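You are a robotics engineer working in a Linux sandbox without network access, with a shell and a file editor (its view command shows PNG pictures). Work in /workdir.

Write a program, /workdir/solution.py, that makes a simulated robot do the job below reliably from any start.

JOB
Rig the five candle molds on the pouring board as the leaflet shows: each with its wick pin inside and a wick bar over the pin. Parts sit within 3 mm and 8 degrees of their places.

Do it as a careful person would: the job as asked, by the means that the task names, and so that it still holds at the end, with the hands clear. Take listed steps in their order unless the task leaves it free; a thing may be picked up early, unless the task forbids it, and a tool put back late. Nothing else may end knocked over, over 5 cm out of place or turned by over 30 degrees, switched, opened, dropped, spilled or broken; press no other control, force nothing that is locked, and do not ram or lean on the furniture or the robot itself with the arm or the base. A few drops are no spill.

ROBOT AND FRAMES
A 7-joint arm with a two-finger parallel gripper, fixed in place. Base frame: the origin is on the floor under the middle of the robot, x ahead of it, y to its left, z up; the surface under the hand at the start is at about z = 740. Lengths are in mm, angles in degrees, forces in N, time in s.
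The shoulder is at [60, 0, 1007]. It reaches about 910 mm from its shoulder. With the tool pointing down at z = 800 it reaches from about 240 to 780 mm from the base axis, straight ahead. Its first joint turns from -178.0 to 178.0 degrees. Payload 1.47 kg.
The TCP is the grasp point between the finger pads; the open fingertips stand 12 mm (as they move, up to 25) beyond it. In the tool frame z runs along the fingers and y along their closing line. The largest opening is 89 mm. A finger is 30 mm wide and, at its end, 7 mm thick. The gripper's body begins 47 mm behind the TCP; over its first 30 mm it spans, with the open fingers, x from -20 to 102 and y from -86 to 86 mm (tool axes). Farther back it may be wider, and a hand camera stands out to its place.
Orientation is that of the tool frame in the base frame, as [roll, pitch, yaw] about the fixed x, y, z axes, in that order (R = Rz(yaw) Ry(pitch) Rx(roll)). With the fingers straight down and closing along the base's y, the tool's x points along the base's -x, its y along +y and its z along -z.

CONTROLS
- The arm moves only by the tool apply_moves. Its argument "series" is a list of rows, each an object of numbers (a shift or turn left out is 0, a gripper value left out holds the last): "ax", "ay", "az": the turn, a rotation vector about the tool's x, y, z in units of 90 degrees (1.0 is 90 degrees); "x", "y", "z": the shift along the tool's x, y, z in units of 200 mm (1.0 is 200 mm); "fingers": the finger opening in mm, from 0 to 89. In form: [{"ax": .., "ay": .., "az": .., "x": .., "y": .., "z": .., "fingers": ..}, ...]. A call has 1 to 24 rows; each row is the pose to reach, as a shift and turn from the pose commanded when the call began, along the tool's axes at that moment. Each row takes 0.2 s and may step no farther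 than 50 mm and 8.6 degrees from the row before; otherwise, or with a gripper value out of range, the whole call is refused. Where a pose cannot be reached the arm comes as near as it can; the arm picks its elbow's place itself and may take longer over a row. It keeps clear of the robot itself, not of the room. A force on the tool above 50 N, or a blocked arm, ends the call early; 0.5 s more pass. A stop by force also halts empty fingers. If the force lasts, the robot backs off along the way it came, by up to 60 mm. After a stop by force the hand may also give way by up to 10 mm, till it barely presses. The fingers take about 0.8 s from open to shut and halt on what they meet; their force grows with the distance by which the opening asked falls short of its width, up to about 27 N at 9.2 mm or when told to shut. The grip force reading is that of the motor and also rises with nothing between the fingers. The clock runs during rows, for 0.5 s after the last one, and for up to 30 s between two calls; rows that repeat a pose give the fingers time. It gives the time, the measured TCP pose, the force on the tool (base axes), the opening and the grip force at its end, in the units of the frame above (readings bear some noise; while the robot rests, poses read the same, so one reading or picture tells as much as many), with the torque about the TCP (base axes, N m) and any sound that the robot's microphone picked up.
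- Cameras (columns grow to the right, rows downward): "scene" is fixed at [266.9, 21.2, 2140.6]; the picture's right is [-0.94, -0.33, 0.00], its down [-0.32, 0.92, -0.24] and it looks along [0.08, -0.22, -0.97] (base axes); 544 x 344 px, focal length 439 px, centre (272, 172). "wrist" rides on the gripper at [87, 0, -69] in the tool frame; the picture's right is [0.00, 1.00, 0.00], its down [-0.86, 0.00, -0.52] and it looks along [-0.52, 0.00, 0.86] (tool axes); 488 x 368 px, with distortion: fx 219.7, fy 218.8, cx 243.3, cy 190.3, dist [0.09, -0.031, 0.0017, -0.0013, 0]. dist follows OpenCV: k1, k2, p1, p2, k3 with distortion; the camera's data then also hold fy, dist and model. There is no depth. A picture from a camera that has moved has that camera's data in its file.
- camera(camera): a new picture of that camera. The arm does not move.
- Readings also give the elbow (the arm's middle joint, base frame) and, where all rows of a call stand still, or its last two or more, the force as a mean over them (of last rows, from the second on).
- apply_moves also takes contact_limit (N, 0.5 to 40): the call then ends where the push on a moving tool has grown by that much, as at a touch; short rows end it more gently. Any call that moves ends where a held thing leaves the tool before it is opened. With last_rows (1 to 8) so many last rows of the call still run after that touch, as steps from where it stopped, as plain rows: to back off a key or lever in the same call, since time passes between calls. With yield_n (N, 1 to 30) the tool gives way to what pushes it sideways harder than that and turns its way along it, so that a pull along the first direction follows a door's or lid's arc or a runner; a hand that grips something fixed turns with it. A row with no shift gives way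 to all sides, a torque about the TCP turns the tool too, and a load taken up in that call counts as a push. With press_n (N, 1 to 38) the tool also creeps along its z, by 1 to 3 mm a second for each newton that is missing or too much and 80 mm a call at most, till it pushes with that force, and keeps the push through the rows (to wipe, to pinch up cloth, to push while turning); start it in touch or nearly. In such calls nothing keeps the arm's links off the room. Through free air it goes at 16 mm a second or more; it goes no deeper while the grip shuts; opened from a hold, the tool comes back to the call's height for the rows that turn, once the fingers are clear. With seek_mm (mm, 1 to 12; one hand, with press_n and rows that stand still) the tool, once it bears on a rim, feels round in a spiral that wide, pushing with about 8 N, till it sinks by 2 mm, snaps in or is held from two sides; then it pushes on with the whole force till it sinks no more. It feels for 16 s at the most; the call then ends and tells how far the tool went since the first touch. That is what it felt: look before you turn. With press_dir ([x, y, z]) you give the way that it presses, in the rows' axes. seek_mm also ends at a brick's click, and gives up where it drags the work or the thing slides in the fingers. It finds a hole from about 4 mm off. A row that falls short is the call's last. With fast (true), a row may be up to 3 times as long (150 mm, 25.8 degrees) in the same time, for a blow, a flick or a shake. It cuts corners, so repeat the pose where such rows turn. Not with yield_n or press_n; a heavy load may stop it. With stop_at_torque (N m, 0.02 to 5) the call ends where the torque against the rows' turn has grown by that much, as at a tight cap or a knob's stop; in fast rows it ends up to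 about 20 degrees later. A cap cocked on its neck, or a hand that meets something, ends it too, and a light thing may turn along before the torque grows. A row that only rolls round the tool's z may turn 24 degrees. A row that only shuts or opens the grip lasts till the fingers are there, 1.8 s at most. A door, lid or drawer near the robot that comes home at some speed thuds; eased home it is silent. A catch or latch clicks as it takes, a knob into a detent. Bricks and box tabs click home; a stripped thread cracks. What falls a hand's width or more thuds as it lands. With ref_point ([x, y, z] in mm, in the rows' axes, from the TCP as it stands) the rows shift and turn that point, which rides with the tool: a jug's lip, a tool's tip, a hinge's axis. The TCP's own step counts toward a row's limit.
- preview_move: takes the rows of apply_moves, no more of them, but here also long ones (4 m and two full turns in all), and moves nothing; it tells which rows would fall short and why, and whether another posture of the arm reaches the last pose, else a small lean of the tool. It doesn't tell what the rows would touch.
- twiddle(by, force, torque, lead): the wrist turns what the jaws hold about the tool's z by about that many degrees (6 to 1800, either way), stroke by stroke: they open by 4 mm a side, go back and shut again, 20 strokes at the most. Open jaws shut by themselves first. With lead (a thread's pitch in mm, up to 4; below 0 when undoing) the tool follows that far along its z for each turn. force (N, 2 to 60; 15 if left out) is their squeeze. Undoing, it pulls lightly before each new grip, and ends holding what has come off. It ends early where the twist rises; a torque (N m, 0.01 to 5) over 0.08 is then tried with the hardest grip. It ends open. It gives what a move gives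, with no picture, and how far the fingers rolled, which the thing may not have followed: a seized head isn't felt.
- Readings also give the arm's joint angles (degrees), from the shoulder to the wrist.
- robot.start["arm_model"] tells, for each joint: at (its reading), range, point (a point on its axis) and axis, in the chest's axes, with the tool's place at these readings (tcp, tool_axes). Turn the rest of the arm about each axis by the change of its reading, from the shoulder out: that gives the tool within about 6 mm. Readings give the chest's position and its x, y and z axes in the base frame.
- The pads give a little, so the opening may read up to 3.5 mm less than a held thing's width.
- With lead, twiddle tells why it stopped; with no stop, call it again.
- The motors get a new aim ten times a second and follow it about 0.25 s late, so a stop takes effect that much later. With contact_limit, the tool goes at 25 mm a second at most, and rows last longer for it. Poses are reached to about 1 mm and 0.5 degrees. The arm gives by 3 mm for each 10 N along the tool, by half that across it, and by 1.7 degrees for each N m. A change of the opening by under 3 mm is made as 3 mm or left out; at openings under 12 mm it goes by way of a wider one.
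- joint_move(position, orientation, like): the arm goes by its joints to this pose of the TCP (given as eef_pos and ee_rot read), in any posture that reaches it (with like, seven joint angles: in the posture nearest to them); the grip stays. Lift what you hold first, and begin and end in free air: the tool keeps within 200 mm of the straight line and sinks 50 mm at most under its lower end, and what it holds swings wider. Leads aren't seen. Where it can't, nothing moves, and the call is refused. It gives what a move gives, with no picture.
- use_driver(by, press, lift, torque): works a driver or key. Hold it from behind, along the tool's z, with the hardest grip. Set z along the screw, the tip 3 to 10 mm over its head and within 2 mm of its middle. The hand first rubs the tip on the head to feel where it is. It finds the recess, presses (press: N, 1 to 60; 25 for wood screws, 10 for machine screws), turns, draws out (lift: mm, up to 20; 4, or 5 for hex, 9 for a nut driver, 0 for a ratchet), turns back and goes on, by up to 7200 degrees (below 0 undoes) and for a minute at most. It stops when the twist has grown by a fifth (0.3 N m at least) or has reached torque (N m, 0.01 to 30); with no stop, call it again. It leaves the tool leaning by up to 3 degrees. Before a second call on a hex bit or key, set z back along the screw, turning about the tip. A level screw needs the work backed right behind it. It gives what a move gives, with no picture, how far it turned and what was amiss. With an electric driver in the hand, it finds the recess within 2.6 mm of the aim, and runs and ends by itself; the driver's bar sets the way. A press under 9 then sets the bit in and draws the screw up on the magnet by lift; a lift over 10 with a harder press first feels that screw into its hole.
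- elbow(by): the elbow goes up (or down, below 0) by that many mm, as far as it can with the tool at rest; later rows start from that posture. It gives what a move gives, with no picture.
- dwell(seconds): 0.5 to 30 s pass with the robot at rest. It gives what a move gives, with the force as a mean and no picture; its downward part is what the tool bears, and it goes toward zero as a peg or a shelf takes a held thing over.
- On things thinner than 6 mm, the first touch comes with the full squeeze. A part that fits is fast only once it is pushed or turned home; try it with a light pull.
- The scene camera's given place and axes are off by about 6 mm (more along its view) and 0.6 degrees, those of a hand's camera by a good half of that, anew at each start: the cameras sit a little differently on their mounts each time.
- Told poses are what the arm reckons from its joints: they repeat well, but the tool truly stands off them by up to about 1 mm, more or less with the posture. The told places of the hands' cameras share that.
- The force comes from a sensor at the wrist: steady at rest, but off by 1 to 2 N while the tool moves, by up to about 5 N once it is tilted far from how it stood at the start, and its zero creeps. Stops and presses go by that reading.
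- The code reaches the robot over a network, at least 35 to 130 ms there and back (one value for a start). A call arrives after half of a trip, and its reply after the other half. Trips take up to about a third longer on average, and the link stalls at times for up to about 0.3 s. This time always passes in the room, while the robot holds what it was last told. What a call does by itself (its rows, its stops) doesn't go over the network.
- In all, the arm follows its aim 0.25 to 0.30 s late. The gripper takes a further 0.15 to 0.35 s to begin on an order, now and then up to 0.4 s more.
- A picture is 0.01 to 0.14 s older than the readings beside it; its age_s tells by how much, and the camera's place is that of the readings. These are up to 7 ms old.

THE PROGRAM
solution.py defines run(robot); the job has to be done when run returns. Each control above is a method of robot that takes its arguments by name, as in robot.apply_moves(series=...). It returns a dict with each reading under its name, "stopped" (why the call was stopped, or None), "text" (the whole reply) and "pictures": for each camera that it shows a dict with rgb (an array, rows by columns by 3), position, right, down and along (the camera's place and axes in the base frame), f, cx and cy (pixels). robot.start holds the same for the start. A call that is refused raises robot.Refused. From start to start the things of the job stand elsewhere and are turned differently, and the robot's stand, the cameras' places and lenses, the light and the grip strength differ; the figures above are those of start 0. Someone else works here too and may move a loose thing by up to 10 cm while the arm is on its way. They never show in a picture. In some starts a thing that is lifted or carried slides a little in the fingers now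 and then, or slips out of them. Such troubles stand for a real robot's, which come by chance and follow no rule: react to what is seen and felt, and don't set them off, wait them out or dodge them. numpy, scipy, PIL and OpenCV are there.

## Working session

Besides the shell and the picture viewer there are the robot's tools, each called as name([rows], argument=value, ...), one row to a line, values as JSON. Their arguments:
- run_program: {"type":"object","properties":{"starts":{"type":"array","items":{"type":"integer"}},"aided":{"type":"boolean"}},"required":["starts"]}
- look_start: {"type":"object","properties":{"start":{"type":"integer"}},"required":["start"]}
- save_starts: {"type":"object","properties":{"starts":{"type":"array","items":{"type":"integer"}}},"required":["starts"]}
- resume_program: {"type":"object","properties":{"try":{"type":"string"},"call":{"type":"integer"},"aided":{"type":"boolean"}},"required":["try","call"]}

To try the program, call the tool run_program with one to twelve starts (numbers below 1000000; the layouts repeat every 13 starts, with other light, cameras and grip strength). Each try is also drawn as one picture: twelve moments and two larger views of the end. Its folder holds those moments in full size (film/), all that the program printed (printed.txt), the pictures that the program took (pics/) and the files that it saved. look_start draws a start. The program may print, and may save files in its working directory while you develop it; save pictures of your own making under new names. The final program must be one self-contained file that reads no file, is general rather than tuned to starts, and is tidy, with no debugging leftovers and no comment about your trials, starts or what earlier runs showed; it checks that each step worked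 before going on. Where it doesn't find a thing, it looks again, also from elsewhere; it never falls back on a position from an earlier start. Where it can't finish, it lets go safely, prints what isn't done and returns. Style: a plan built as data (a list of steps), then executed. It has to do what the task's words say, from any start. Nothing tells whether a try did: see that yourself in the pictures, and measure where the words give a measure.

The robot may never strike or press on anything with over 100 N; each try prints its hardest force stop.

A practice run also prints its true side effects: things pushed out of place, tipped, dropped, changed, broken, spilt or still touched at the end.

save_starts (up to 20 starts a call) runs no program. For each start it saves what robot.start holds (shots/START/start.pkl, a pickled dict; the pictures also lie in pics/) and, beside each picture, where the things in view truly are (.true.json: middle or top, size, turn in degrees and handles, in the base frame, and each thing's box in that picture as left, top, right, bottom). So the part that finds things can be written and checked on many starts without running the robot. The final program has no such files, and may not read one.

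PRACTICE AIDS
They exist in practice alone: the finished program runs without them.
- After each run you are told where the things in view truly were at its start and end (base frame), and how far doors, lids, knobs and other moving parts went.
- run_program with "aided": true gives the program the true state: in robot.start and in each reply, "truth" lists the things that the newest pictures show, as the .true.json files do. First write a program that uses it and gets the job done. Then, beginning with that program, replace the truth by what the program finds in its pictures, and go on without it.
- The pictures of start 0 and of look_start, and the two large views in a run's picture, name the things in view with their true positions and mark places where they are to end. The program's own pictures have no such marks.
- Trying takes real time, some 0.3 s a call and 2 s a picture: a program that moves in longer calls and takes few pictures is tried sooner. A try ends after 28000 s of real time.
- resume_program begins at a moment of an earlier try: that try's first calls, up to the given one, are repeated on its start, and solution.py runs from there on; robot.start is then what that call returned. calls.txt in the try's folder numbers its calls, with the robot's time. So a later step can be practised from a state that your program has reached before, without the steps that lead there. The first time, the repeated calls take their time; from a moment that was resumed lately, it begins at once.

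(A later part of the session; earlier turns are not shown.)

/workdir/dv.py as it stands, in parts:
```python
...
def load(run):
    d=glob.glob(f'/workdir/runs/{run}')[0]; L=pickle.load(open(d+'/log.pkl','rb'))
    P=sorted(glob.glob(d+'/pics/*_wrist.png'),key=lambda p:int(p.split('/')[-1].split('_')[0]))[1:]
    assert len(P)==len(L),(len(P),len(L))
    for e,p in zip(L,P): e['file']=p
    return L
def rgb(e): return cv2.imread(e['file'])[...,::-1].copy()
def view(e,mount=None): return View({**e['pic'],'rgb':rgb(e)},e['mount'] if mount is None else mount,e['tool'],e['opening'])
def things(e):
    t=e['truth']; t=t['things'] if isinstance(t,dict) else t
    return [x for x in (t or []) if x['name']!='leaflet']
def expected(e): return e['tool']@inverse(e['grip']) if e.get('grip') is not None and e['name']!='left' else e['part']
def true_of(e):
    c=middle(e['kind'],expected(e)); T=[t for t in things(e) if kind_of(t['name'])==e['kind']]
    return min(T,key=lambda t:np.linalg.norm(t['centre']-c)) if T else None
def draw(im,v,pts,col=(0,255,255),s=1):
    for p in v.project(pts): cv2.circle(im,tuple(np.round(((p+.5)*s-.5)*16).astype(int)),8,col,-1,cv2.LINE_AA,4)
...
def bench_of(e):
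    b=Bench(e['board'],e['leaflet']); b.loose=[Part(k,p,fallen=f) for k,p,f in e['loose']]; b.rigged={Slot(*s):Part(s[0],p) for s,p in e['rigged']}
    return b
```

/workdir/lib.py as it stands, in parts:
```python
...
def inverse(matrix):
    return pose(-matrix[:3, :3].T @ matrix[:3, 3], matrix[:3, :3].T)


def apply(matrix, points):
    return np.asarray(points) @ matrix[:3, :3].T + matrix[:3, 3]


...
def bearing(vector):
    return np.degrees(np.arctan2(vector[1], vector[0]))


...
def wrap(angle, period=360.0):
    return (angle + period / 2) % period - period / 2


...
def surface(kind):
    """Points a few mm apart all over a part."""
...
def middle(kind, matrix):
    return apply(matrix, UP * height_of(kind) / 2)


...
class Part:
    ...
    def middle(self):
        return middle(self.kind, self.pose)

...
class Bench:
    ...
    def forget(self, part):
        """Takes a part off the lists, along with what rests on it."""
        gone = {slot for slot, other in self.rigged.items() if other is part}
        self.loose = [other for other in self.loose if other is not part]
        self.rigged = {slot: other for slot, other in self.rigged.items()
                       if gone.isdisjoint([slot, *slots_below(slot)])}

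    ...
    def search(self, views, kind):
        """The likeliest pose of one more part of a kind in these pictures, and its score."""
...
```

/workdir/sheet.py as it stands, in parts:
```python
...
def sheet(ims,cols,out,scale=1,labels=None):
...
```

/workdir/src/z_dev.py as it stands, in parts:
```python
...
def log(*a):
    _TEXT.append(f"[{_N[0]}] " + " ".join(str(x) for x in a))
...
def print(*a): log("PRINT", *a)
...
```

```bash
cd /workdir; cat > lg.sh <<'EOF'
for d in runs/$1; do echo == $d; grep -v "STEP \(pin\|bar\|square\|oval\|diamond\|round\|hexagon\|take stock\|free the\)\|closed\|lower -\?[012]\.\|  pick .*True\|unwound.*None\|held 0.[6-9]" $d/log.txt | cut -c1-170; done
EOF
sh lg.sh '013_*'
```

```text
== runs/013_start5
[0] STEP find the board
[28] survey [ 469.8 -440.6  739.9] 15 [] ['bar@[-46, -97, 6]']
[28] STEP make room
[74] INJECT pin [-80, 0, 138]
[74] PRINT pin in the oval seat: injected: the held thing left the tool
[78]  around [-80, 0, 138]
[86]   search pin 4 1.42 [-116, -52, 23] 107
[86]   missing [] fallen ['pin@[-116, -52, 23] tilt107'] rigged 1 leads []
[86] STEP pick up a fallen part
[99]  around [-160, 0, 65]
[107]   search pin 4 0.6 [76, 15, 41] 44
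[107]   missing ['pin'] fallen [] rigged 0 leads [[76, 15, 41]]
[107]  around [76, 15, 41]
[116]   search pin 4 0.45 [103, 17, 41] 44
[116]   missing ['pin'] fallen [] rigged 0 leads []
[116]  around [-300, 170, 0]
[125]   search pin 4 0.46 [-24, 207, 36] 52
[125]   missing ['pin'] fallen [] rigged 0 leads [[-24, 207, 36]]
[125]  around [-24, 207, 36]
[134]   search pin 4 0.17 [-110, -64, 44] 25
[134]   missing ['pin'] fallen [] rigged 0 leads []
[134]  around [0, 170, 0]
[143]   search pin 4 0.48 [-92, -25, 46] 45
[143]   missing ['pin'] fallen [] rigged 0 leads [[-92, -25, 46]]
[143]  around [-92, -25, 46]
[154]   search pin 4 0.67 [48, 22, 55] 49
[154]   missing ['pin'] fallen [] rigged 0 leads [[48, 22, 55]]
[154]  around [300, 170, 0]
[162]   search pin 4 0.26 [-10, 222, 45] 17
[162]   missing ['pin'] fallen [] rigged 0 leads []
[162]  around [300, -60, 0]
[166]   search pin 2 0.05 [287, 81, 40] 156
[166]   missing ['pin'] fallen [] rigged 0 leads []
[166]  around [0, -60, 0]
[174]   search pin 4 1.66 [-117, -52, 23] 106
[174]   missing [] fallen ['pin@[-117, -52, 23] tilt106'] rigged 0 leads []
[174] STEP pick up a fallen part
[174]  pick pin@[-117, -52, 23] tilt106 [-17.   0.   0.   0.] 4 False
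[181]   lower -3.2 [ 0.  0. -5.  0.] [0.1, -0.3, 0.8]
[184]  around [186, 279, 19]
[192]   search pin 4 1.34 [206, 240, 9] 96
[192]   missing [] fallen ['pin@[206, 240, 9] tilt96'] rigged 0 leads []
[192]  around [-117, -52, 23]
[203]   missing [] fallen ['pin@[206, 240, 9] tilt96'] rigged 0 leads []
[203] STEP pick up a fallen part
[203]  pick pin@[206, 240, 9] tilt96 [ 1.  0. 30.  0.] 4 False
[213]  around [200, 250, 0]
[223]   search pin 4 2.3 [200, 251, 43] 0
[223]   missing [] fallen [] rigged 0 leads []
[223]  around [206, 240, 9]
[232]   missing [] fallen [] rigged 0 leads []
[321] INJECT pin [-178, -141, 203]
[321] PRINT pin in the hexagon seat: injected: the held thing left the tool
[322]  around [-178, -141, 203]
[326]   search pin 2 0.54 [133, -47, 39] 46
[326]   missing ['pin'] fallen [] rigged 4 leads [[133, -47, 39]]
[326]  around [133, -47, 39]
[334]   search pin 4 0.48 [193, 13, 38] 50
[334]   missing ['pin'] fallen [] rigged 4 leads []
[334]  around [-300, 170, 0]
[343]   search pin 4 0.47 [-29, 208, 35] 55
[343]   missing ['pin'] fallen [] rigged 4 leads [[-29, 208, 35]]
[343]  around [-29, 208, 35]
[352]   search pin 4 0.22 [7, -91, 43] 40
[352]   missing ['pin'] fallen [] rigged 4 leads []
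[352]  around [0, 170, 0]
[361]   search pin 4 0.18 [-261, 111, 32] 61
[361]   missing ['pin'] fallen [] rigged 4 leads []
[361]  around [300, 170, 0]
[371]   search pin 4 0.22 [4, 227, 39] 152
[371]   missing ['pin'] fallen [] rigged 4 leads []
[371]  around [300, -60, 0]
[375]   search pin 2 0.05 [350, 47, 130] 155
[375]   missing ['pin'] fallen [] rigged 4 leads []
[375]  around [0, -60, 0]
[383]   search pin 4 0.54 [166, 49, 22] 116
[383]   missing ['pin'] fallen [] rigged 4 leads [[166, 49, 22]]
[383]  around [166, 49, 22]
[392]   search pin 4 0.27 [-17, 209, 45] 18
[392]   missing ['pin'] fallen [] rigged 4 leads []
[392]  around [-300, -60, 0]
[398]   search pin 2 0.46 [-7, -50, 52] 58
[398]   missing ['pin'] fallen [] rigged 4 leads [[-7, -50, 52]]
[398] PRINT pin in the hexagon seat: no pin was found
[399]  around [-290, -43, 194]
[403]   search pin 2 0.34 [-286, -197, 45] 29
[403]   missing ['pin'] fallen [] rigged 4 leads []
[403]  around [-300, 170, 0]
[411]   search pin 4 0.42 [-23, 206, 36] 52
[411]   missing ['pin'] fallen [] rigged 4 leads [[-23, 206, 36]]
[411]  around [-23, 206, 36]
[420]   search pin 4 0.26 [165, 74, 37] 145
[420]   missing ['pin'] fallen [] rigged 4 leads []
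[420]  around [0, 170, 0]
[431]   search pin 4 0.1 [-323, 110, 30] 64
[431]   missing ['pin'] fallen [] rigged 4 leads []
[431]  around [300, 170, 0]
[439]   search pin 4 0.18 [-8, 208, 42] 164
[439]   missing ['pin'] fallen [] rigged 4 leads []
[439]  around [300, -60, 0]
[443]   search pin 2 0.05 [353, -151, 74] 165
[443]   missing ['pin'] fallen [] rigged 4 leads []
[443]  around [0, -60, 0]
[451]   search pin 4 0.59 [130, 49, 24] 120
[451]   missing ['pin'] fallen [] rigged 4 leads [[130, 49, 24]]
[451]  around [130, 49, 24]
[462]   search pin 4 0.28 [173, 21, 41] 40
[462]   missing ['pin'] fallen [] rigged 4 leads []
[462]  around [-300, -60, 0]
[466]   search pin 2 0.43 [34, -41, 25] 122
[466]   missing ['pin'] fallen [] rigged 4 leads [[34, -41, 25]]
[466] PRINT pin in the hexagon seat: no pin was found
[467]  around [-292, -43, 193]
[471]   search pin 2 0.29 [-288, -209, 45] 22
[471]   missing ['pin'] fallen [] rigged 4 leads []
[471]  around [-300, 170, 0]
[481]   search pin 4 0.28 [-36, 185, 42] 63
[481]   missing ['pin'] fallen [] rigged 4 leads []
[481]  around [0, 170, 0]
[489]   search pin 4 0.28 [-258, 114, 30] 118
[489]   missing ['pin'] fallen [] rigged 4 leads []
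[489]  around [300, 170, 0]
[497]   search pin 4 0.19 [4, 227, 39] 153
[497]   missing ['pin'] fallen [] rigged 4 leads []
[497]  around [300, -60, 0]
[501]   search pin 2 0.03 [279, 66, 36] 128
[501]   missing ['pin'] fallen [] rigged 4 leads []
[501]  around [0, -60, 0]
[509]   search pin 4 0.61 [126, 50, 23] 121
[509]   missing ['pin'] fallen [] rigged 4 leads [[126, 50, 23]]
[509]  around [126, 50, 23]
[520]   search pin 4 0.27 [173, 19, 42] 40
[520]   missing ['pin'] fallen [] rigged 4 leads []
[520]  around [-300, -60, 0]
[524]   search pin 2 0.44 [30, -47, 35] 55
[524]   missing ['pin'] fallen [] rigged 4 leads [[30, -47, 35]]
[524] PRINT pin in the hexagon seat: no pin was found
[525]  around [-292, -43, 194]
[529]   search pin 2 0.37 [-40, 37, 38] 57
[529]   missing ['pin'] fallen [] rigged 4 leads [[-40, 37, 38]]
[529]  around [-40, 37, 38]
[537]   search pin 4 0.43 [51, 4, 79] 43
[537]   missing ['pin'] fallen [] rigged 4 leads []
[537]  around [-300, 170, 0]
[548]   search pin 4 0.44 [-28, 209, 34] 57
[548]   missing ['pin'] fallen [] rigged 4 leads [[-28, 209, 34]]
[548]  around [-28, 209, 34]
[557]   search pin 4 0.31 [-9, -51, 35] 55
[557]   missing ['pin'] fallen [] rigged 4 leads []
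[557]  around [0, 170, 0]
[566]   search pin 4 0.28 [-258, 114, 30] 118
[566]   missing ['pin'] fallen [] rigged 4 leads []
[566]  around [300, 170, 0]
[574]   search pin 4 0.21 [58, 225, 72] 148
[574]   missing ['pin'] fallen [] rigged 4 leads []
[574]  around [300, -60, 0]
[578]   search pin 2 0.05 [319, 123, 65] 29
[578]   missing ['pin'] fallen [] rigged 4 leads []
[578]  around [0, -60, 0]
[588]   search pin 4 0.58 [34, -8, 42] 45
[588]   missing ['pin'] fallen [] rigged 4 leads []
[588]  around [-300, -60, 0]
[592]   search pin 2 0.44 [29, -38, 25] 124
[592]   missing ['pin'] fallen [] rigged 4 leads [[29, -38, 25]]
[592] PRINT pin in the hexagon seat: no pin was found
[593]  around [-292, -43, 193]
[597]   search pin 2 0.35 [-44, 36, 41] 57
[597]   missing ['pin'] fallen [] rigged 4 leads []
[597]  around [-300, 170, 0]
[607]   search pin 4 0.36 [-21, 205, 33] 58
[607]   missing ['pin'] fallen [] rigged 4 leads [[-21, 205, 33]]
[607]  around [-21, 205, 33]
[615]   search pin 4 0.27 [-29, -71, 61] 41
[615]   missing ['pin'] fallen [] rigged 4 leads []
[615]  around [0, 170, 0]
[624]   search pin 4 0.27 [-274, 111, 22] 118
[624]   missing ['pin'] fallen [] rigged 4 leads []
[624]  around [300, 170, 0]
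[632]   search pin 4 0.25 [34, 229, 44] 140
[632]   missing ['pin'] fallen [] rigged 4 leads []
[632]  around [300, -60, 0]
[636]   search pin 2 0.07 [289, 81, 42] 159
[636]   missing ['pin'] fallen [] rigged 4 leads []
[636]  around [0, -60, 0]
[646]   search pin 4 0.59 [127, 49, 25] 121
[646]   missing ['pin'] fallen [] rigged 4 leads [[127, 49, 25]]
[646]  around [127, 49, 25]
[655]   search pin 4 0.27 [-178, 211, 53] 31
[655]   missing ['pin'] fallen [] rigged 4 leads []
[655]  around [-300, -60, 0]
[659]   search pin 2 0.43 [26, -39, 27] 125
[659]   missing ['pin'] fallen [] rigged 4 leads [[26, -39, 27]]
[659] PRINT pin in the hexagon seat: no pin was found
[660]  around [-292, -43, 194]
[664]   search pin 2 0.42 [-31, 30, 36] 57
[664]   missing ['pin'] fallen [] rigged 4 leads [[-31, 30, 36]]
[664]  around [-31, 30, 36]
[674]   search pin 4 0.39 [177, 18, 37] 53
[674]   missing ['pin'] fallen [] rigged 4 leads [[177, 18, 37]]
[674]  around [177, 18, 37]
[683]   search pin 4 0.21 [-16, 207, 45] 16
[683]   missing ['pin'] fallen [] rigged 4 leads []
[683]  around [-300, 170, 0]
[694]   search pin 4 0.33 [-23, 198, 32] 60
[694]   missing ['pin'] fallen [] rigged 4 leads []
[694]  around [0, 170, 0]
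[702]   search pin 4 0.27 [-254, 114, 33] 118
[702]   missing ['pin'] fallen [] rigged 4 leads []
[702]  around [300, 170, 0]
[710]   search pin 4 0.21 [53, 226, 69] 149
[710]   missing ['pin'] fallen [] rigged 4 leads []
[710]  around [300, -60, 0]
[714]   search pin 2 0.03 [465, 15, 78] 149
[714]   missing ['pin'] fallen [] rigged 4 leads []
[714]  around [0, -60, 0]
[722]   search pin 4 0.59 [124, 49, 24] 121
[722]   missing ['pin'] fallen [] rigged 4 leads [[124, 49, 24]]
[722]  around [-300, -60, 0]
[726]   search pin 2 0.39 [12, -38, 37] 124
[726]   missing ['pin'] fallen [] rigged 4 leads [[12, -38, 37]]
[735] INJECT square [68, 285, 175]
[735] PRINT square in the square seat: injected: the held thing left the tool
[736]  around [68, 285, 175]
[744]   search square 4 2.51 [117, 291, 22] 88
[744]   search pin 4 0.23 [-133, 134, 40] 69
[744]   missing ['pin'] fallen ['square@[117, 291, 22] tilt88'] rigged 4 leads []
[744] STEP pick up a fallen part
[744]  pick square@[117, 291, 22] tilt88 [95.  0. 30.  0.] 44 False
[754]  around [200, 250, 65]
[764]   search square 4 1.48 [198, 250, 32] 1
[764]   search pin 4 0.19 [-129, 221, 29] 108
[764]   missing ['pin'] fallen [] rigged 4 leads []
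[764]  around [-300, 170, 0]
[775]   search pin 4 0.24 [-30, 158, 36] 64
[775]   missing ['pin'] fallen [] rigged 4 leads []
[775]  around [0, 170, 0]
[783]   search pin 4 0.15 [194, 188, 33] 137
[783]   missing ['pin'] fallen [] rigged 4 leads []
[783]  around [300, 170, 0]
[791]   search pin 4 0.25 [-10, 220, 45] 16
[791]   missing ['pin'] fallen [] rigged 4 leads []
[791]  around [300, -60, 0]
[795]   search pin 2 0.04 [493, -21, 42] 162
[795]   missing ['pin'] fallen [] rigged 4 leads []
[795]  around [0, -60, 0]
[803]   search pin 4 0.56 [131, 50, 23] 120
[803]   missing ['pin'] fallen [] rigged 4 leads [[131, 50, 23]]
[803]  around [131, 50, 23]
[814]   search pin 4 0.28 [173, 20, 41] 41
[814]   missing ['pin'] fallen [] rigged 4 leads []
[814]  around [-300, -60, 0]
[818]   search pin 2 0.44 [28, -47, 36] 56
[818]   missing ['pin'] fallen [] rigged 4 leads [[28, -47, 36]]
[818]  around [117, 291, 22]
[826]   search pin 4 0.11 [361, 27, 42] 44
[826]   missing ['pin'] fallen [] rigged 4 leads []
[826]  around [-300, 170, 0]
[837]   search pin 4 0.26 [-36, 346, 33] 59
[837]   missing ['pin'] fallen [] rigged 4 leads []
[837]  around [0, 170, 0]
[845]   search pin 4 0.18 [208, 216, 26] 122
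[845]   missing ['pin'] fallen [] rigged 4 leads []
[845]  around [300, 170, 0]
[853]   search pin 4 0.22 [64, 225, 77] 150
[853]   missing ['pin'] fallen [] rigged 4 leads []
[853]  around [300, -60, 0]
[857]   search pin 2 0.03 [458, 13, 60] 161
[857]   missing ['pin'] fallen [] rigged 4 leads []
[857]  around [0, -60, 0]
[865]   search pin 4 0.58 [130, 49, 24] 121
[865]   missing ['pin'] fallen [] rigged 4 leads [[130, 49, 24]]
[865]  around [130, 49, 24]
[876]   search pin 4 0.33 [-10, 195, 55] 163
[876]   missing ['pin'] fallen [] rigged 4 leads []
[876]  around [-300, -60, 0]
[880]   search pin 2 0.45 [23, -45, 33] 59
[880]   missing ['pin'] fallen [] rigged 4 leads [[23, -45, 33]]
[909] INJECT oval [115, 123, 193]
[909] PRINT oval in the oval seat: injected: the held thing left the tool
[910]  around [115, 123, 193]
[918]   search oval 4 0.15 [121, 340, 32] 85
[918]   search pin 4 0.62 [41, 68, 36] 136
[918]   missing ['oval'] fallen ['pin@[41, 68, 36] tilt136'] rigged 5 leads []
[918] STEP pick up a fallen part
[922] PRINT pick up a fallen part: the hand met something above the round
[926]  around [4, 114, 83]
[934]   search oval 4 0.34 [69, 348, 21] 89
[934]   search pin 4 0.57 [61, 105, 52] 7
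[934]   missing ['oval', 'pin'] fallen [] rigged 5 leads []
[934]  around [-300, 170, 0]
[945]   search oval 4 0.31 [-16, 229, 23] 87
[945]   search pin 4 0.18 [-39, 318, 43] 33
[945]   missing ['oval', 'pin'] fallen [] rigged 5 leads []
[945]  around [0, 170, 0]
[953]   search oval 4 1.56 [59, 83, 32] 1
[953]   search pin 4 0.24 [-275, 110, 22] 118
[953]   missing ['pin'] fallen [] rigged 5 leads []
[953]  around [300, 170, 0]
[961]   search pin 4 0.19 [10, 198, 41] 160
[961]   missing ['pin'] fallen [] rigged 5 leads []
[961]  around [300, -60, 0]
[965]   search pin 2 0.05 [355, -147, 80] 170
[965]   missing ['pin'] fallen [] rigged 5 leads []
[965]  around [0, -60, 0]
[973]   search pin 4 0.5 [68, 21, 37] 50
[973]   missing ['pin'] fallen [] rigged 5 leads []
[973]  around [-300, -60, 0]
[977]   search pin 2 0.45 [27, -47, 36] 56
[977]   missing ['pin'] fallen [] rigged 5 leads [[27, -47, 36]]
[987] INJECT oval [38, 87, 193]
[987] PRINT oval in the oval seat: injected: the held thing left the tool
[988]  around [38, 87, 193]
[998]   search oval 4 0.24 [94, 327, 34] 57
[998]   search pin 4 0.52 [44, 89, 97] 34
[998]   missing ['oval', 'pin'] fallen [] rigged 5 leads []
[998]  around [-300, 170, 0]
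[1009]   search oval 4 0.31 [-26, 172, 32] 84
[1009]   search pin 4 0.22 [-40, 340, 26] 123
[1009]   missing ['oval', 'pin'] fallen [] rigged 5 leads []
[1009]  around [0, 170, 0]
[1017]   search oval 4 1.45 [48, 83, 33] 1
[1017]   search pin 4 0.25 [-251, 114, 35] 118
[1017]   missing ['pin'] fallen [] rigged 5 leads []
[1017]  around [300, 170, 0]
[1025]   search pin 4 0.2 [-14, 209, 45] 14
[1025]   missing ['pin'] fallen [] rigged 5 leads []
[1025]  around [300, -60, 0]
[1029]   search pin 2 0.04 [446, -46, 102] 167
[1029]   missing ['pin'] fallen [] rigged 5 leads []
[1029]  around [0, -60, 0]
[1037]   search pin 4 0.51 [64, 20, 38] 49
[1037]   missing ['pin'] fallen [] rigged 5 leads []
[1037]  around [-300, -60, 0]
[1041]   search pin 2 0.42 [28, -47, 35] 55
[1041]   missing ['pin'] fallen [] rigged 5 leads [[28, -47, 35]]
[1070] INJECT diamond [153, 38, 225]
[1070] PRINT diamond in the diamond seat: injected: the held thing left the tool
[1071]  around [153, 38, 225]
[1079]   search diamond 4 0.23 [138, 299, 33] 80
[1079]   search pin 4 0.44 [133, 301, 34] 57
[1079]   missing ['diamond', 'pin'] fallen [] rigged 6 leads [[133, 301, 34]]
< truncated lines 344-361 >
...: the hand met something above the diamond
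[1117]  around [115, 345, 46]
[1125]   search diamond 4 2.42 [113, 351, 21] 89
[1125]   search pin 4 0.11 [30, 223, 110] 151
[1125]   missing ['pin'] fallen ['diamond@[113, 351, 21] tilt89'] rigged 6 leads []
[1125]  around [112, 349, 21]
[1134]   search diamond 4 2.39 [113, 351, 21] 89
[1134]   search pin 4 0.14 [51, 212, 108] 160
[1134]   missing ['pin'] fallen ['diamond@[113, 351, 21] tilt89'] rigged 6 leads []
[1134] STEP pick up a fallen part
[1134]  pick diamond@[113, 351, 21] tilt89 [-22.  19.  29.   0.] 41 False
[1136] PRINT pick up a fallen part: the hand met something above the diamond
[1140]  around [109, 347, 75]
[1150]   search diamond 4 2.38 [128, 350, 20] 90
[1150]   search pin 4 0.13 [35, 216, 110] 165
[1150]   missing ['pin'] fallen ['diamond@[128, 350, 20] tilt90'] rigged 6 leads []
[1150]  around [113, 351, 21]
[1159]   search diamond 4 2.41 [128, 350, 21] 89
[1159]   search pin 4 0.17 [174, 124, 48] 117
[1159]   missing ['pin'] fallen ['diamond@[128, 350, 21] tilt89'] rigged 6 leads []
[1159] STEP pick up a fallen part
[1159]  pick diamond@[128, 350, 21] tilt89 [-24.  18.  29.   0.] 41 False
[1161] PRINT pick up a fallen part: the hand met something above the diamond
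[1165]  around [124, 345, 74]
[1173]   search diamond 4 2.38 [144, 348, 21] 90
[1173]   search pin 4 0.17 [190, 89, 23] 115
[1173]   missing ['pin'] fallen ['diamond@[144, 348, 21] tilt90'] rigged 6 leads []
[1173]  around [128, 350, 21]
[1182]   search diamond 4 2.41 [144, 349, 20] 89
[1182]   search pin 4 0.07 [229, 247, 112] 157
[1182]   missing ['pin'] fallen ['diamond@[144, 349, 20] tilt89'] rigged 6 leads []
[1182] STEP pick up a fallen part
[1182]  pick diamond@[144, 349, 20] tilt89 [-26.  19.  29.   0.] 41 False
[1184] PRINT pick up a fallen part: the hand met something above the diamond
[1188]  around [140, 344, 75]
[1196]   search diamond 4 2.39 [158, 348, 21] 89
[1196]   search pin 4 0.13 [130, 384, 122] 125
[1196]   missing ['pin'] fallen ['diamond@[158, 348, 21] tilt89'] rigged 6 leads []
[1196]  around [144, 349, 20]
[1205]   search diamond 4 2.43 [158, 348, 20] 89
[1205]   search pin 4 0.09 [-43, 228, 37] 139
[1205]   missing ['pin'] fallen ['diamond@[158, 348, 20] tilt89'] rigged 6 leads []
[1205] STEP pick up a fallen part
[1205]  pick diamond@[158, 348, 20] tilt89 [-28.  19.  29.   0.] 41 False
[1207] PRINT pick up a fallen part: the hand met something above the diamond
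[1211]  around [154, 343, 75]
[1219]   search diamond 4 2.43 [171, 348, 20] 89
[1219]   search pin 4 0.1 [-10, 227, 65] 135
[1219]   missing ['pin'] fallen ['diamond@[171, 348, 20] tilt89'] rigged 6 leads []
[1219]  around [158, 348, 20]
[1228]   search diamond 4 2.4 [171, 348, 21] 89
[1228]   search pin 4 0.1 [-40, 232, 36] 134
[1228]   missing ['pin'] fallen ['diamond@[171, 348, 21] tilt89'] rigged 6 leads []
[1228] STEP pick up a fallen part
[1228]  pick diamond@[171, 348, 21] tilt89 [-29.  19.  29.   0.] 41 False
[1230] PRINT pick up a fallen part: the hand met something above the diamond
[1234]  around [168, 343, 75]
[1242]   search diamond 4 2.4 [192, 347, 20] 89
[1242]   search pin 4 0.12 [-9, 227, 60] 34
[1242]   missing ['pin'] fallen ['diamond@[192, 347, 20] tilt89'] rigged 6 leads []
[1242]  around [171, 348, 21]
[1251]   search diamond 4 2.44 [193, 347, 20] 89
[1251]   search pin 4 0.13 [7, 226, 66] 144
[1251]   missing ['pin'] fallen ['diamond@[193, 347, 20] tilt89'] rigged 6 leads []
[1251] STEP pick up a fallen part
[1251]  pick diamond@[193, 347, 20] tilt89 [-32.  19.  29.   0.] 41 False
[1253] PRINT pick up a fallen part: the hand met something above the diamond
[1257]  around [189, 342, 75]
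[1265]   search diamond 4 2.44 [210, 347, 20] 89
[1265]   search pin 4 0.17 [-4, 234, 43] 33
[1265]   missing ['pin'] fallen ['diamond@[210, 347, 20] tilt89'] rigged 6 leads []
[1265]  around [193, 347, 20]
[1274]   search diamond 4 2.45 [210, 347, 20] 89
[1274]   search pin 4 0.14 [220, 140, 89] 125
[1274]   missing ['pin'] fallen ['diamond@[210, 347, 20] tilt89'] rigged 6 leads []
[1274] STEP pick up a fallen part
[1274]  pick diamond@[210, 347, 20] tilt89 [-34.  19.  29.   0.] 41 False
[1276] PRINT pick up a fallen part: the hand met something above the diamond
[1280]  around [206, 341, 75]
[1288]   search diamond 4 2.44 [222, 347, 20] 89
[1288]   search pin 4 0.1 [39, 233, 85] 126
[1288]   missing ['pin'] fallen ['diamond@[222, 347, 20] tilt89'] rigged 6 leads []
[1288]  around [210, 347, 20]
[1297]   search diamond 4 2.49 [222, 348, 20] 89
[1297]   search pin 4 0.11 [35, 206, 39] 136
[1297]   missing ['pin'] fallen ['diamond@[222, 348, 20] tilt89'] rigged 6 leads []
[1297] STEP pick up a fallen part
[1297]  pick diamond@[222, 348, 20] tilt89 [-34.  19.  29.   0.] 41 False
[1299] PRINT pick up a fallen part: the hand met something above the diamond
[1303]  around [218, 343, 75]
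[1311]   search diamond 4 2.43 [239, 349, 20] 89
[1311]   search pin 4 0.06 [43, 231, 88] 136
[1311]   missing ['pin'] fallen ['diamond@[239, 349, 20] tilt89'] rigged 6 leads []
[1311]  around [222, 348, 20]
[1320]   search diamond 4 2.46 [239, 349, 20] 89
[1320]   search pin 4 0.13 [-6, 227, 49] 143
[1320]   missing ['pin'] fallen ['diamond@[239, 349, 20] tilt89'] rigged 6 leads []
[1320] STEP pick up a fallen part
[1320]  pick diamond@[239, 349, 20] tilt89 [-35.  19.  29.   0.] 41 False
[1322] PRINT pick up a fallen part: the hand met something above the diamond
[1326]  around [235, 343, 75]
[1334]   search diamond 4 2.49 [255, 350, 20] 89
[1334]   search pin 4 0.09 [17, 204, 39] 152
[1334]   missing ['pin'] fallen ['diamond@[255, 350, 20] tilt89'] rigged 6 leads []
[1334]  around [239, 349, 20]
[1343]   search diamond 4 2.46 [256, 350, 20] 89
[1343]   search pin 4 0.16 [20, 239, 54] 146
[1343]   missing ['pin'] fallen ['diamond@[256, 350, 20] tilt89'] rigged 6 leads []
[1343]  pick diamond@[256, 350, 20] tilt89 [-36.  19.  29.   0.] 41 False
[1345] PRINT diamond in the diamond seat: the hand met something above the diamond
[1349]  around [253, 345, 75]
[1357]   search diamond 4 2.47 [269, 352, 20] 89
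[1357]   search pin 4 0.16 [219, 181, 90] 130
[1357]   missing ['pin'] fallen ['diamond@[269, 352, 20] tilt89'] rigged 6 leads []
[1357]  pick diamond@[269, 352, 20] tilt89 [-36.  19.  29.   0.] 41 False
[1359] PRINT diamond in the diamond seat: the hand met something above the diamond
[1363]  around [266, 346, 75]
[1371]   search diamond 4 2.43 [279, 352, 20] 90
[1371]   search pin 4 0.15 [-13, 221, 34] 140
[1371]   missing ['pin'] fallen ['diamond@[279, 352, 20] tilt90'] rigged 6 leads []
[1371]  pick diamond@[279, 352, 20] tilt90 [-37.  19.  29.   0.] 41 False
[1373] PRINT diamond in the diamond seat: the hand met something above the diamond
[1373]  around [276, 346, 75]
[1381]   search diamond 4 2.45 [291, 354, 20] 89
[1381]   search pin 4 0.11 [73, 250, 79] 143
[1381]   missing ['pin'] fallen ['diamond@[291, 354, 20] tilt89'] rigged 6 leads []
[1381]  pick diamond@[291, 354, 20] tilt89 [-37.  19.  29.   0.] 41 False
[1383] PRINT diamond in the diamond seat: the hand met something above the diamond
[1383]  around [288, 347, 75]
[1393]   search diamond 4 2.43 [301, 355, 20] 89
[1393]   search pin 4 0.16 [229, 160, 65] 118
[1393]   missing ['pin'] fallen ['diamond@[301, 355, 20] tilt89'] rigged 6 leads []
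[1393]  pick diamond@[301, 355, 20] tilt89 [-39.  19.  29.   0.] 41 False
[1395] PRINT diamond in the diamond seat: the hand met something above the diamond
[1395]  around [299, 349, 75]
[1403]   search diamond 4 2.37 [317, 357, 20] 89
[1403]   search pin 4 0.15 [75, 244, 66] 140
[1403]   missing ['pin'] fallen ['diamond@[317, 357, 20] tilt89'] rigged 6 leads []
[1420] INJECT round [81, -1, 91]
[1420] PRINT round in the round seat: injected: the held thing left the tool
[1420]  around [81, -1, 91]
[1428]   search round 4 0.46 [69, 66, 40] 82
[1428]   search pin 4 0.78 [-63, 33, 42] 58
[1428]   missing ['round', 'pin'] fallen ['diamond@[317, 357, 20] tilt89'] rigged 6 leads [[-63, 33, 42]]
[1428] PRINT round in the round seat: no round was found
[1428]  around [107, 2, 195]
[1437]   search round 4 0.46 [104, 70, 65] 66
[1437]   search pin 4 0.59 [-60, 33, 33] 58
[1437]   missing ['round', 'pin'] fallen ['diamond@[317, 357, 20] tilt89'] rigged 6 leads [[-60, 33, 33]]
[1437] PRINT round in the round seat: no round was found
[1437]  around [133, 6, 193]
[1446]   search round 4 0.27 [217, 198, 40] 39
[1446]   search pin 4 0.58 [21, -44, 48] 57
[1446]   missing ['round', 'pin'] fallen ['diamond@[317, 357, 20] tilt89'] rigged 6 leads [[21, -44, 48]]
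[1446] PRINT round in the round seat: no round was found
[1446]  around [161, 10, 193]
[1452] PRINT take stock: it found no way there; nothing moved
[1452] PRINT round in the round seat: no round was found
[1452] PRINT round in the round seat: no round was found
[1453] PRINT bar in the square seat: it found no way there; nothing moved
[1454] PRINT bar in the square seat: it found no way there; nothing moved
[1455] PRINT bar in the square seat: it found no way there; nothing moved
[1456] PRINT bar in the square seat: it found no way there; nothing moved
[1457] PRINT bar in the square seat: it found no way there; nothing moved
[1458] PRINT bar in the square seat: it found no way there; nothing moved
[1459] PRINT bar in the oval seat: it found no way there; nothing moved
[1460] PRINT bar in the oval seat: it found no way there; nothing moved
[1461] PRINT bar in the oval seat: it found no way there; nothing moved
[1462] PRINT bar in the oval seat: it found no way there; nothing moved
[1463] PRINT bar in the oval seat: it found no way there; nothing moved
[1464] PRINT bar in the oval seat: it found no way there; nothing moved
[1464] STEP inspect
[1472] PRINT Not done: pin in the hexagon seat.
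[1472] PRINT Not done: diamond in the diamond seat.
[1472] PRINT Not done: round in the round seat.
[1472] PRINT Not done: hexagon in the hexagon seat.
[1472] PRINT Not done: bar in the square seat.
[1472] PRINT Not done: bar in the oval seat.
[1472] PRINT Not done: bar in the diamond seat.
[1472] PRINT Not done: bar in the round seat.
[1472] PRINT Not done: bar in the hexagon seat.
== runs/013_start6
[0] STEP find the board
[28] survey [ 505.1 -406.1  740.9] 15 [] []
[74]   ! stopped in row 7: the held thing left the tool; the commanded pose is  width 0.0 [-0.3, 0.1, -0.1]
[74] PRINT pin in the diamond seat: stopped in row 7: the held thing left the tool; the commanded pose is now the measured one
[75]  around [-287, 215, 199]
[83]   search pin 4 0.62 [-84, 189, 49] 43
[83]   missing ['pin'] fallen [] rigged 2 leads [[-84, 189, 49]]
[83]  around [-84, 189, 49]
[94]   search pin 4 0.37 [-102, -33, 52] 52
[94]   missing ['pin'] fallen [] rigged 2 leads [[-102, -33, 52]]
[94]  around [-102, -33, 52]
[103]   search pin 4 0.65 [98, 21, 36] 53
[103]   missing ['pin'] fallen [] rigged 2 leads [[98, 21, 36]]
[103]  around [98, 21, 36]
[112]   search pin 4 0.33 [-25, -70, 78] 163
[112]   missing ['pin'] fallen [] rigged 2 leads []
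[112]  around [-300, 170, 0]
[123]   search pin 4 0.69 [-105, 190, 56] 53
[123]   missing ['pin'] fallen [] rigged 2 leads [[-105, 190, 56]]
[123]  around [0, 170, 0]
[131]   search pin 4 0.23 [-228, 190, 81] 124
[131]   missing ['pin'] fallen [] rigged 2 leads []
[131]  around [300, 170, 0]
[139]   search pin 4 0.22 [52, 162, 58] 124
[139]   missing ['pin'] fallen [] rigged 2 leads []
[139]  around [300, -60, 0]
[143]   search pin 2 0.08 [80, -84, 131] 16
[143]   missing ['pin'] fallen [] rigged 2 leads []
[143]  around [0, -60, 0]
[151]   search pin 4 0.63 [116, 48, 26] 123
[151]   missing ['pin'] fallen [] rigged 2 leads [[116, 48, 26]]
[151]  around [-300, -60, 0]
[155]   search pin 2 0.42 [-38, -75, 44] 27
[155]   missing ['pin'] fallen [] rigged 2 leads [[-38, -75, 44]]
[193] PRINT pin in the hexagon seat: no pin was found
[194]  around [79, 3, 181]
[202]   search pin 4 0.36 [131, -23, 41] 40
[202]   missing ['pin'] fallen [] rigged 4 leads []
[202]  around [-300, 170, 0]
[213]   search pin 4 1.16 [-356, 266, 8] 96
[213]   missing [] fallen ['pin@[-356, 266, 8] tilt96'] rigged 4 leads []
[213] STEP pick up a fallen part
[213]  pick pin@[-356, 266, 8] tilt96 [-82.  -0.  30.   0.] 5 False
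[225]  around [-320, 251, 0]
[235]   search pin 4 2.47 [-320, 251, 43] 0
[235]   missing [] fallen [] rigged 4 leads []
[235]  around [-356, 266, 8]
[244]   missing [] fallen [] rigged 4 leads []
[311]   held 0.55 [-0.5  0.5 -2.6]
[353]   lower 5.5 [43.  0.  0.  0.] [-0.5, 0.2, -0.4]
[359]   lower 6.5 [43.  0.  0.  0.] [-0.7, 0.3, 0.1]
[365]   lower 6.9 [43.  0.  0.  0.] [-1.3, 0.2, 0.4]
[401] PRINT bar in the oval seat: the bar is not between the fingers
[405]  around [1, 156, 28]
[413]   search bar 4 2.21 [-63, 200, 5] 2
[413]   missing [] fallen [] rigged 11 leads []
[423] INJECT bar [-80, 98, 156]
[423] PRINT bar in the oval seat: injected: the held thing left the tool
[424]  around [-80, 98, 156]
[432]   search bar 4 2.33 [-115, 103, 6] 5
[432]   missing [] fallen [] rigged 11 leads []
[512] STEP inspect
[512]  around [-90, 0, 0]
[520]   missing [] fallen [] rigged 15 leads []
[520]  around [90, 0, 0]
[529]   missing [] fallen [] rigged 15 leads []
[530] PRINT All five molds are rigged.
== runs/013_start8
[0] STEP find the board
[30] survey [644.1 -30.  740. ] 15 [] ['bar@[-80, 89, 6]']
[30] STEP make room
[57] INJECT pin [-160, 0, 169]
[57] PRINT pin in the square seat: injected: the held thing left the tool
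[58]  around [-160, 0, 169]
[66]   missing [] fallen [] rigged 1 leads []
[97] INJECT pin [0, 1, 109]
[97] PRINT pin in the diamond seat: injected: the held thing left the tool
[106]  around [0, 1, 109]
[114]   missing [] fallen [] rigged 2 leads []
[185] INJECT square [-158, 0, 101]
[185] PRINT square in the square seat: injected: the held thing left the tool
[189]   held 0.52 [ -2.6   0.6 -15.9]
[194]  around [-158, 0, 101]
[202]   missing [] fallen [] rigged 5 leads []
[327] INJECT bar [-81, 3, 159]
[327] PRINT bar in the oval seat: injected: the held thing left the tool
[328]  around [-81, 3, 159]
[336]   search bar 4 1.23 [-46, 265, 7] 2
[336]   missing ['bar'] fallen [] rigged 11 leads [[-46, 265, 7]]
[336]  around [-46, 265, 7]
[345]   search bar 4 2.22 [-47, 267, 6] 6
[345]   missing [] fallen [] rigged 11 leads []
[355] INJECT bar [-82, 0, 156]
[355] PRINT bar in the oval seat: injected: the held thing left the tool
[356]  around [-82, 0, 156]
[366]   missing [] fallen [] rigged 12 leads []
[398]   held 0.52 [ 0.4 -0.3 -0.6]
[413] PRINT bar in the hexagon seat: the bar is not between the fingers
[417]  around [-132, -102, 31]
[421]   search bar 2 1.47 [-41, -85, 6] 3
[421]   missing [] fallen [] rigged 14 leads []
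[441] STEP inspect
[441]  around [-90, 0, 0]
[450]   missing [] fallen [] rigged 15 leads []
[450]  around [90, 0, 0]
[459]   missing [] fallen [] rigged 15 leads []
[460] PRINT All five molds are rigged.
```

```bash
cd /workdir && sed -n '/STEP hexagon/,/STEP bar/p' runs/013_start6/log.txt; cat > w8.py <<'EOF'
from dv import *
ims=[];labs=[]
for r,a,b in [('013_start6',349,373),('011_start4',228,240),('012_start2',232,243)]:
  for e in load(r):
    if a<e['n']<b and e['name'].startswith('watch'):
        t=true_of(e); B=inverse(e['board']); ex=expected(e)
        print(r,e['n'],'true',t and apply(B,t['centre']),t and round(wrap(t['yaw']-bearing(e['board'][:3,0]),60),1),'exp',apply(B,middle(e['kind'],ex)),round(wrap(bearing((B@ex)[:3,0]),60),1),'tool',apply(B,e['tool'][:3,3]),round(bearing((B@e['tool'])[:3,1])),e['opening'])
        if r=='013_start6' or len(ims)<10: ims.append(rgb(e)[90:,110:380]); labs.append(f"{r} {e['n']}")
sheet(ims[:10],5,'v/a.png',1.1,labs)
EOF
python3 w8.py
```

```text
[339] STEP hexagon in the hexagon seat
[339]  pick hexagon@[109, 91, 32] [-4.  0.  0.  0.] 46 True
[347]   closed 45.9
[353]   lower 5.5 [43.  0.  0.  0.] [-0.5, 0.2, -0.4]
[359]   lower 6.5 [43.  0.  0.  0.] [-0.7, 0.3, 0.1]
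[365]   lower 6.9 [43.  0.  0.  0.] [-1.3, 0.2, 0.4]
[371]   lower 2.2 [43.  0. -0.  0.] [0.5, 0.3, -0.9]
[376] STEP bar in the square seat
013_start6 351 true [160.52   0.84  68.05] 0.0 exp [159.99   0.47  68.37] -0.1 tool [160.31   0.63 100.35] -120 45.9
013_start6 354 true [160.52   0.84  58.05] 0.0 exp [159.89  -0.06  58.96] -0.1 tool [159.96  -0.    90.95] -120 45.9
013_start6 357 true [160.52  -0.57  68.05] 1.0 exp [160.06  -0.17  68.67] 0.4 tool [160.38  -0.   100.65] -119 45.9
013_start6 360 true [160.52  -0.57  59.05] 0.0 exp [159.82  -0.41  59.96] -0.1 tool [159.88  -0.36  91.95] -120 45.9
013_start6 363 true [161.23  -1.28  68.05] 0.0 exp [161.12  -1.45  68.57] -0.1 tool [161.58  -1.49 100.55] -120 45.9
013_start6 366 true [160.52  -0.57  60.05] 0.0 exp [160.89  -0.75  60.44] 0.0 tool [160.52  -0.15  92.45] -120 45.9
013_start6 369 true [160.52   0.84  68.05] 0.0 exp [159.64   0.87  69.1 ] 0.1 tool [159.88   1.34 101.35] -120 45.9
013_start6 372 true [159.11   0.84  55.05] 0.0 exp [159.22   0.53  55.73] -0.1 tool [158.75   0.91  87.75] -120 45.9
011_start4 230 true [160.61  -0.1   68.8 ] 1.1 exp [159.92   0.56  68.46] 0.1 tool [160.01   0.9   99.9 ] -119 45.9
011_start4 233 true [160.61  -0.1   59.8 ] 1.1 exp [160.24  -0.61  59.36] 0.0 tool [160.01  -0.4   90.8 ] -119 45.9
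011_start4 236 true [160.61  -0.1   67.8 ] 0.1 exp [159.48   0.44  68.6 ] 0.2 tool [160.01   0.3  100.1 ] -120 45.9
011_start4 239 true [159.61  -0.1   53.8 ] 0.1 exp [159.81  -0.52  53.3 ] 0.0 tool [159.21  -0.2   84.7 ] -120 45.9
012_start2 233 true [161.76  -0.08  63.12] -0.0 exp [160.65  -0.17  68.44] 0.2 tool [159.36   0.91 100.02] -120 45.9
012_start2 236 true [159.64  -0.78  60.12] -0.0 exp [159.5   -0.25  62.86] -0.1 tool [158.86   0.42 100.32] -120 45.9
012_start2 239 true [161.05  -0.78  69.12] -0.0 exp [160.19   0.08  68.29] -0.2 tool [160.7    0.14 108.92] -120 45.9
012_start2 242 true [159.64  -0.78  54.12] -0.0 exp [159.7   -0.34  53.56] 0.1 tool [159.92  -0.08  93.72] -120 45.9
```

View /workdir/v/a.png

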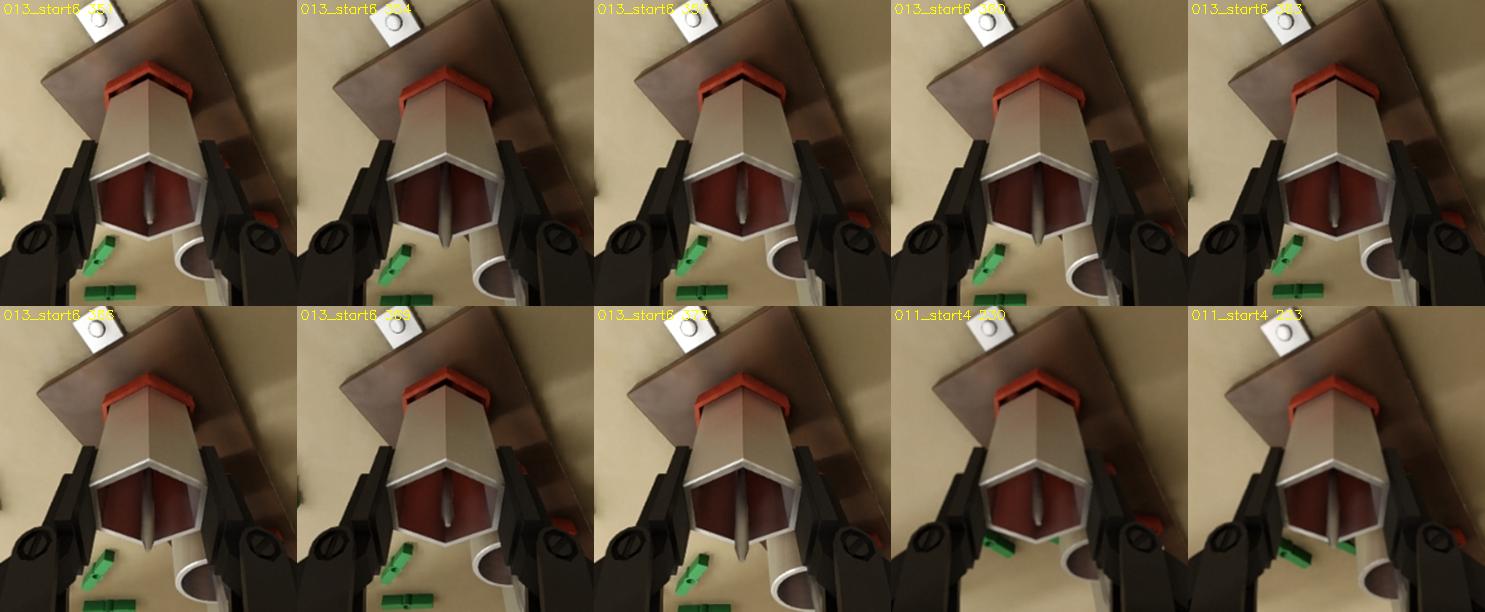

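```bash
cd /workdir && cat >> dv.py <<'EOF'
def groups(run):
    L=load(run); G=[]; last=None
    lines=[l for l in open(f'/workdir/runs/{run}/log.txt') if ' around [' in l]
    starts=[(int(l[1:l.index(']')]),json.loads(l[l.index('around')+7:])) for l in lines]
    for i,(n,c) in enumerate(starts):
        end=starts[i+1][0] if i+1<len(starts) else 1e9
        E=[e for e in L if n<e['n']<=end and e['name'].startswith('look_around')]
        if E: G.append((E[-1]['n'],apply(E[0]['board'],np.array([c[0],c[1],20.])),E))
    return {n:(c,E) for n,c,E in G}
EOF
cat > r1.py <<'EOF'
from dv import *
import lib
cap=[]
class C(Clues):
    def __init__(s,*a): super().__init__(*a); cap.append(s)
lib.Clues=C
ims=[];labs=[]
for a in sys.argv[1:]:
    run,n,kind=a.split(':'); c,E=groups(run)[int(n)]
    b=bench_of(E[-1]); V=[view(e) for e in E]
    for p in b.fallen:
        if np.linalg.norm((p.middle-c)[:2])<120: b.forget(p)
    cap.clear(); m,s=b.search(V,kind)
    print(a,round(s,2),apply(inverse(b.board),middle(kind,m)),len(things(E[-1])))
    for e,v,cl in zip(E,V,cap):
        im=rgb(e); draw(im,v,apply(m,surface(kind)),(0,255,255))
        ims.append(im); labs.append(a)
    for e,v,cl in zip(E,V,cap):
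        if len(sys.argv)<4: ims.append((np.dstack([cl.tint]*3)*255).astype(np.uint8)); labs.append('')
sheet(ims,4,'v/a.png',0.85,labs)
EOF
python3 r1.py 013_start5:107:pin 013_start5:918:oval
```

```text
013_start5:107:pin 0.6 [75.54 15.3  41.04] 15
013_start5:918:oval 0.15 [120.76 340.05  31.87] 15
```

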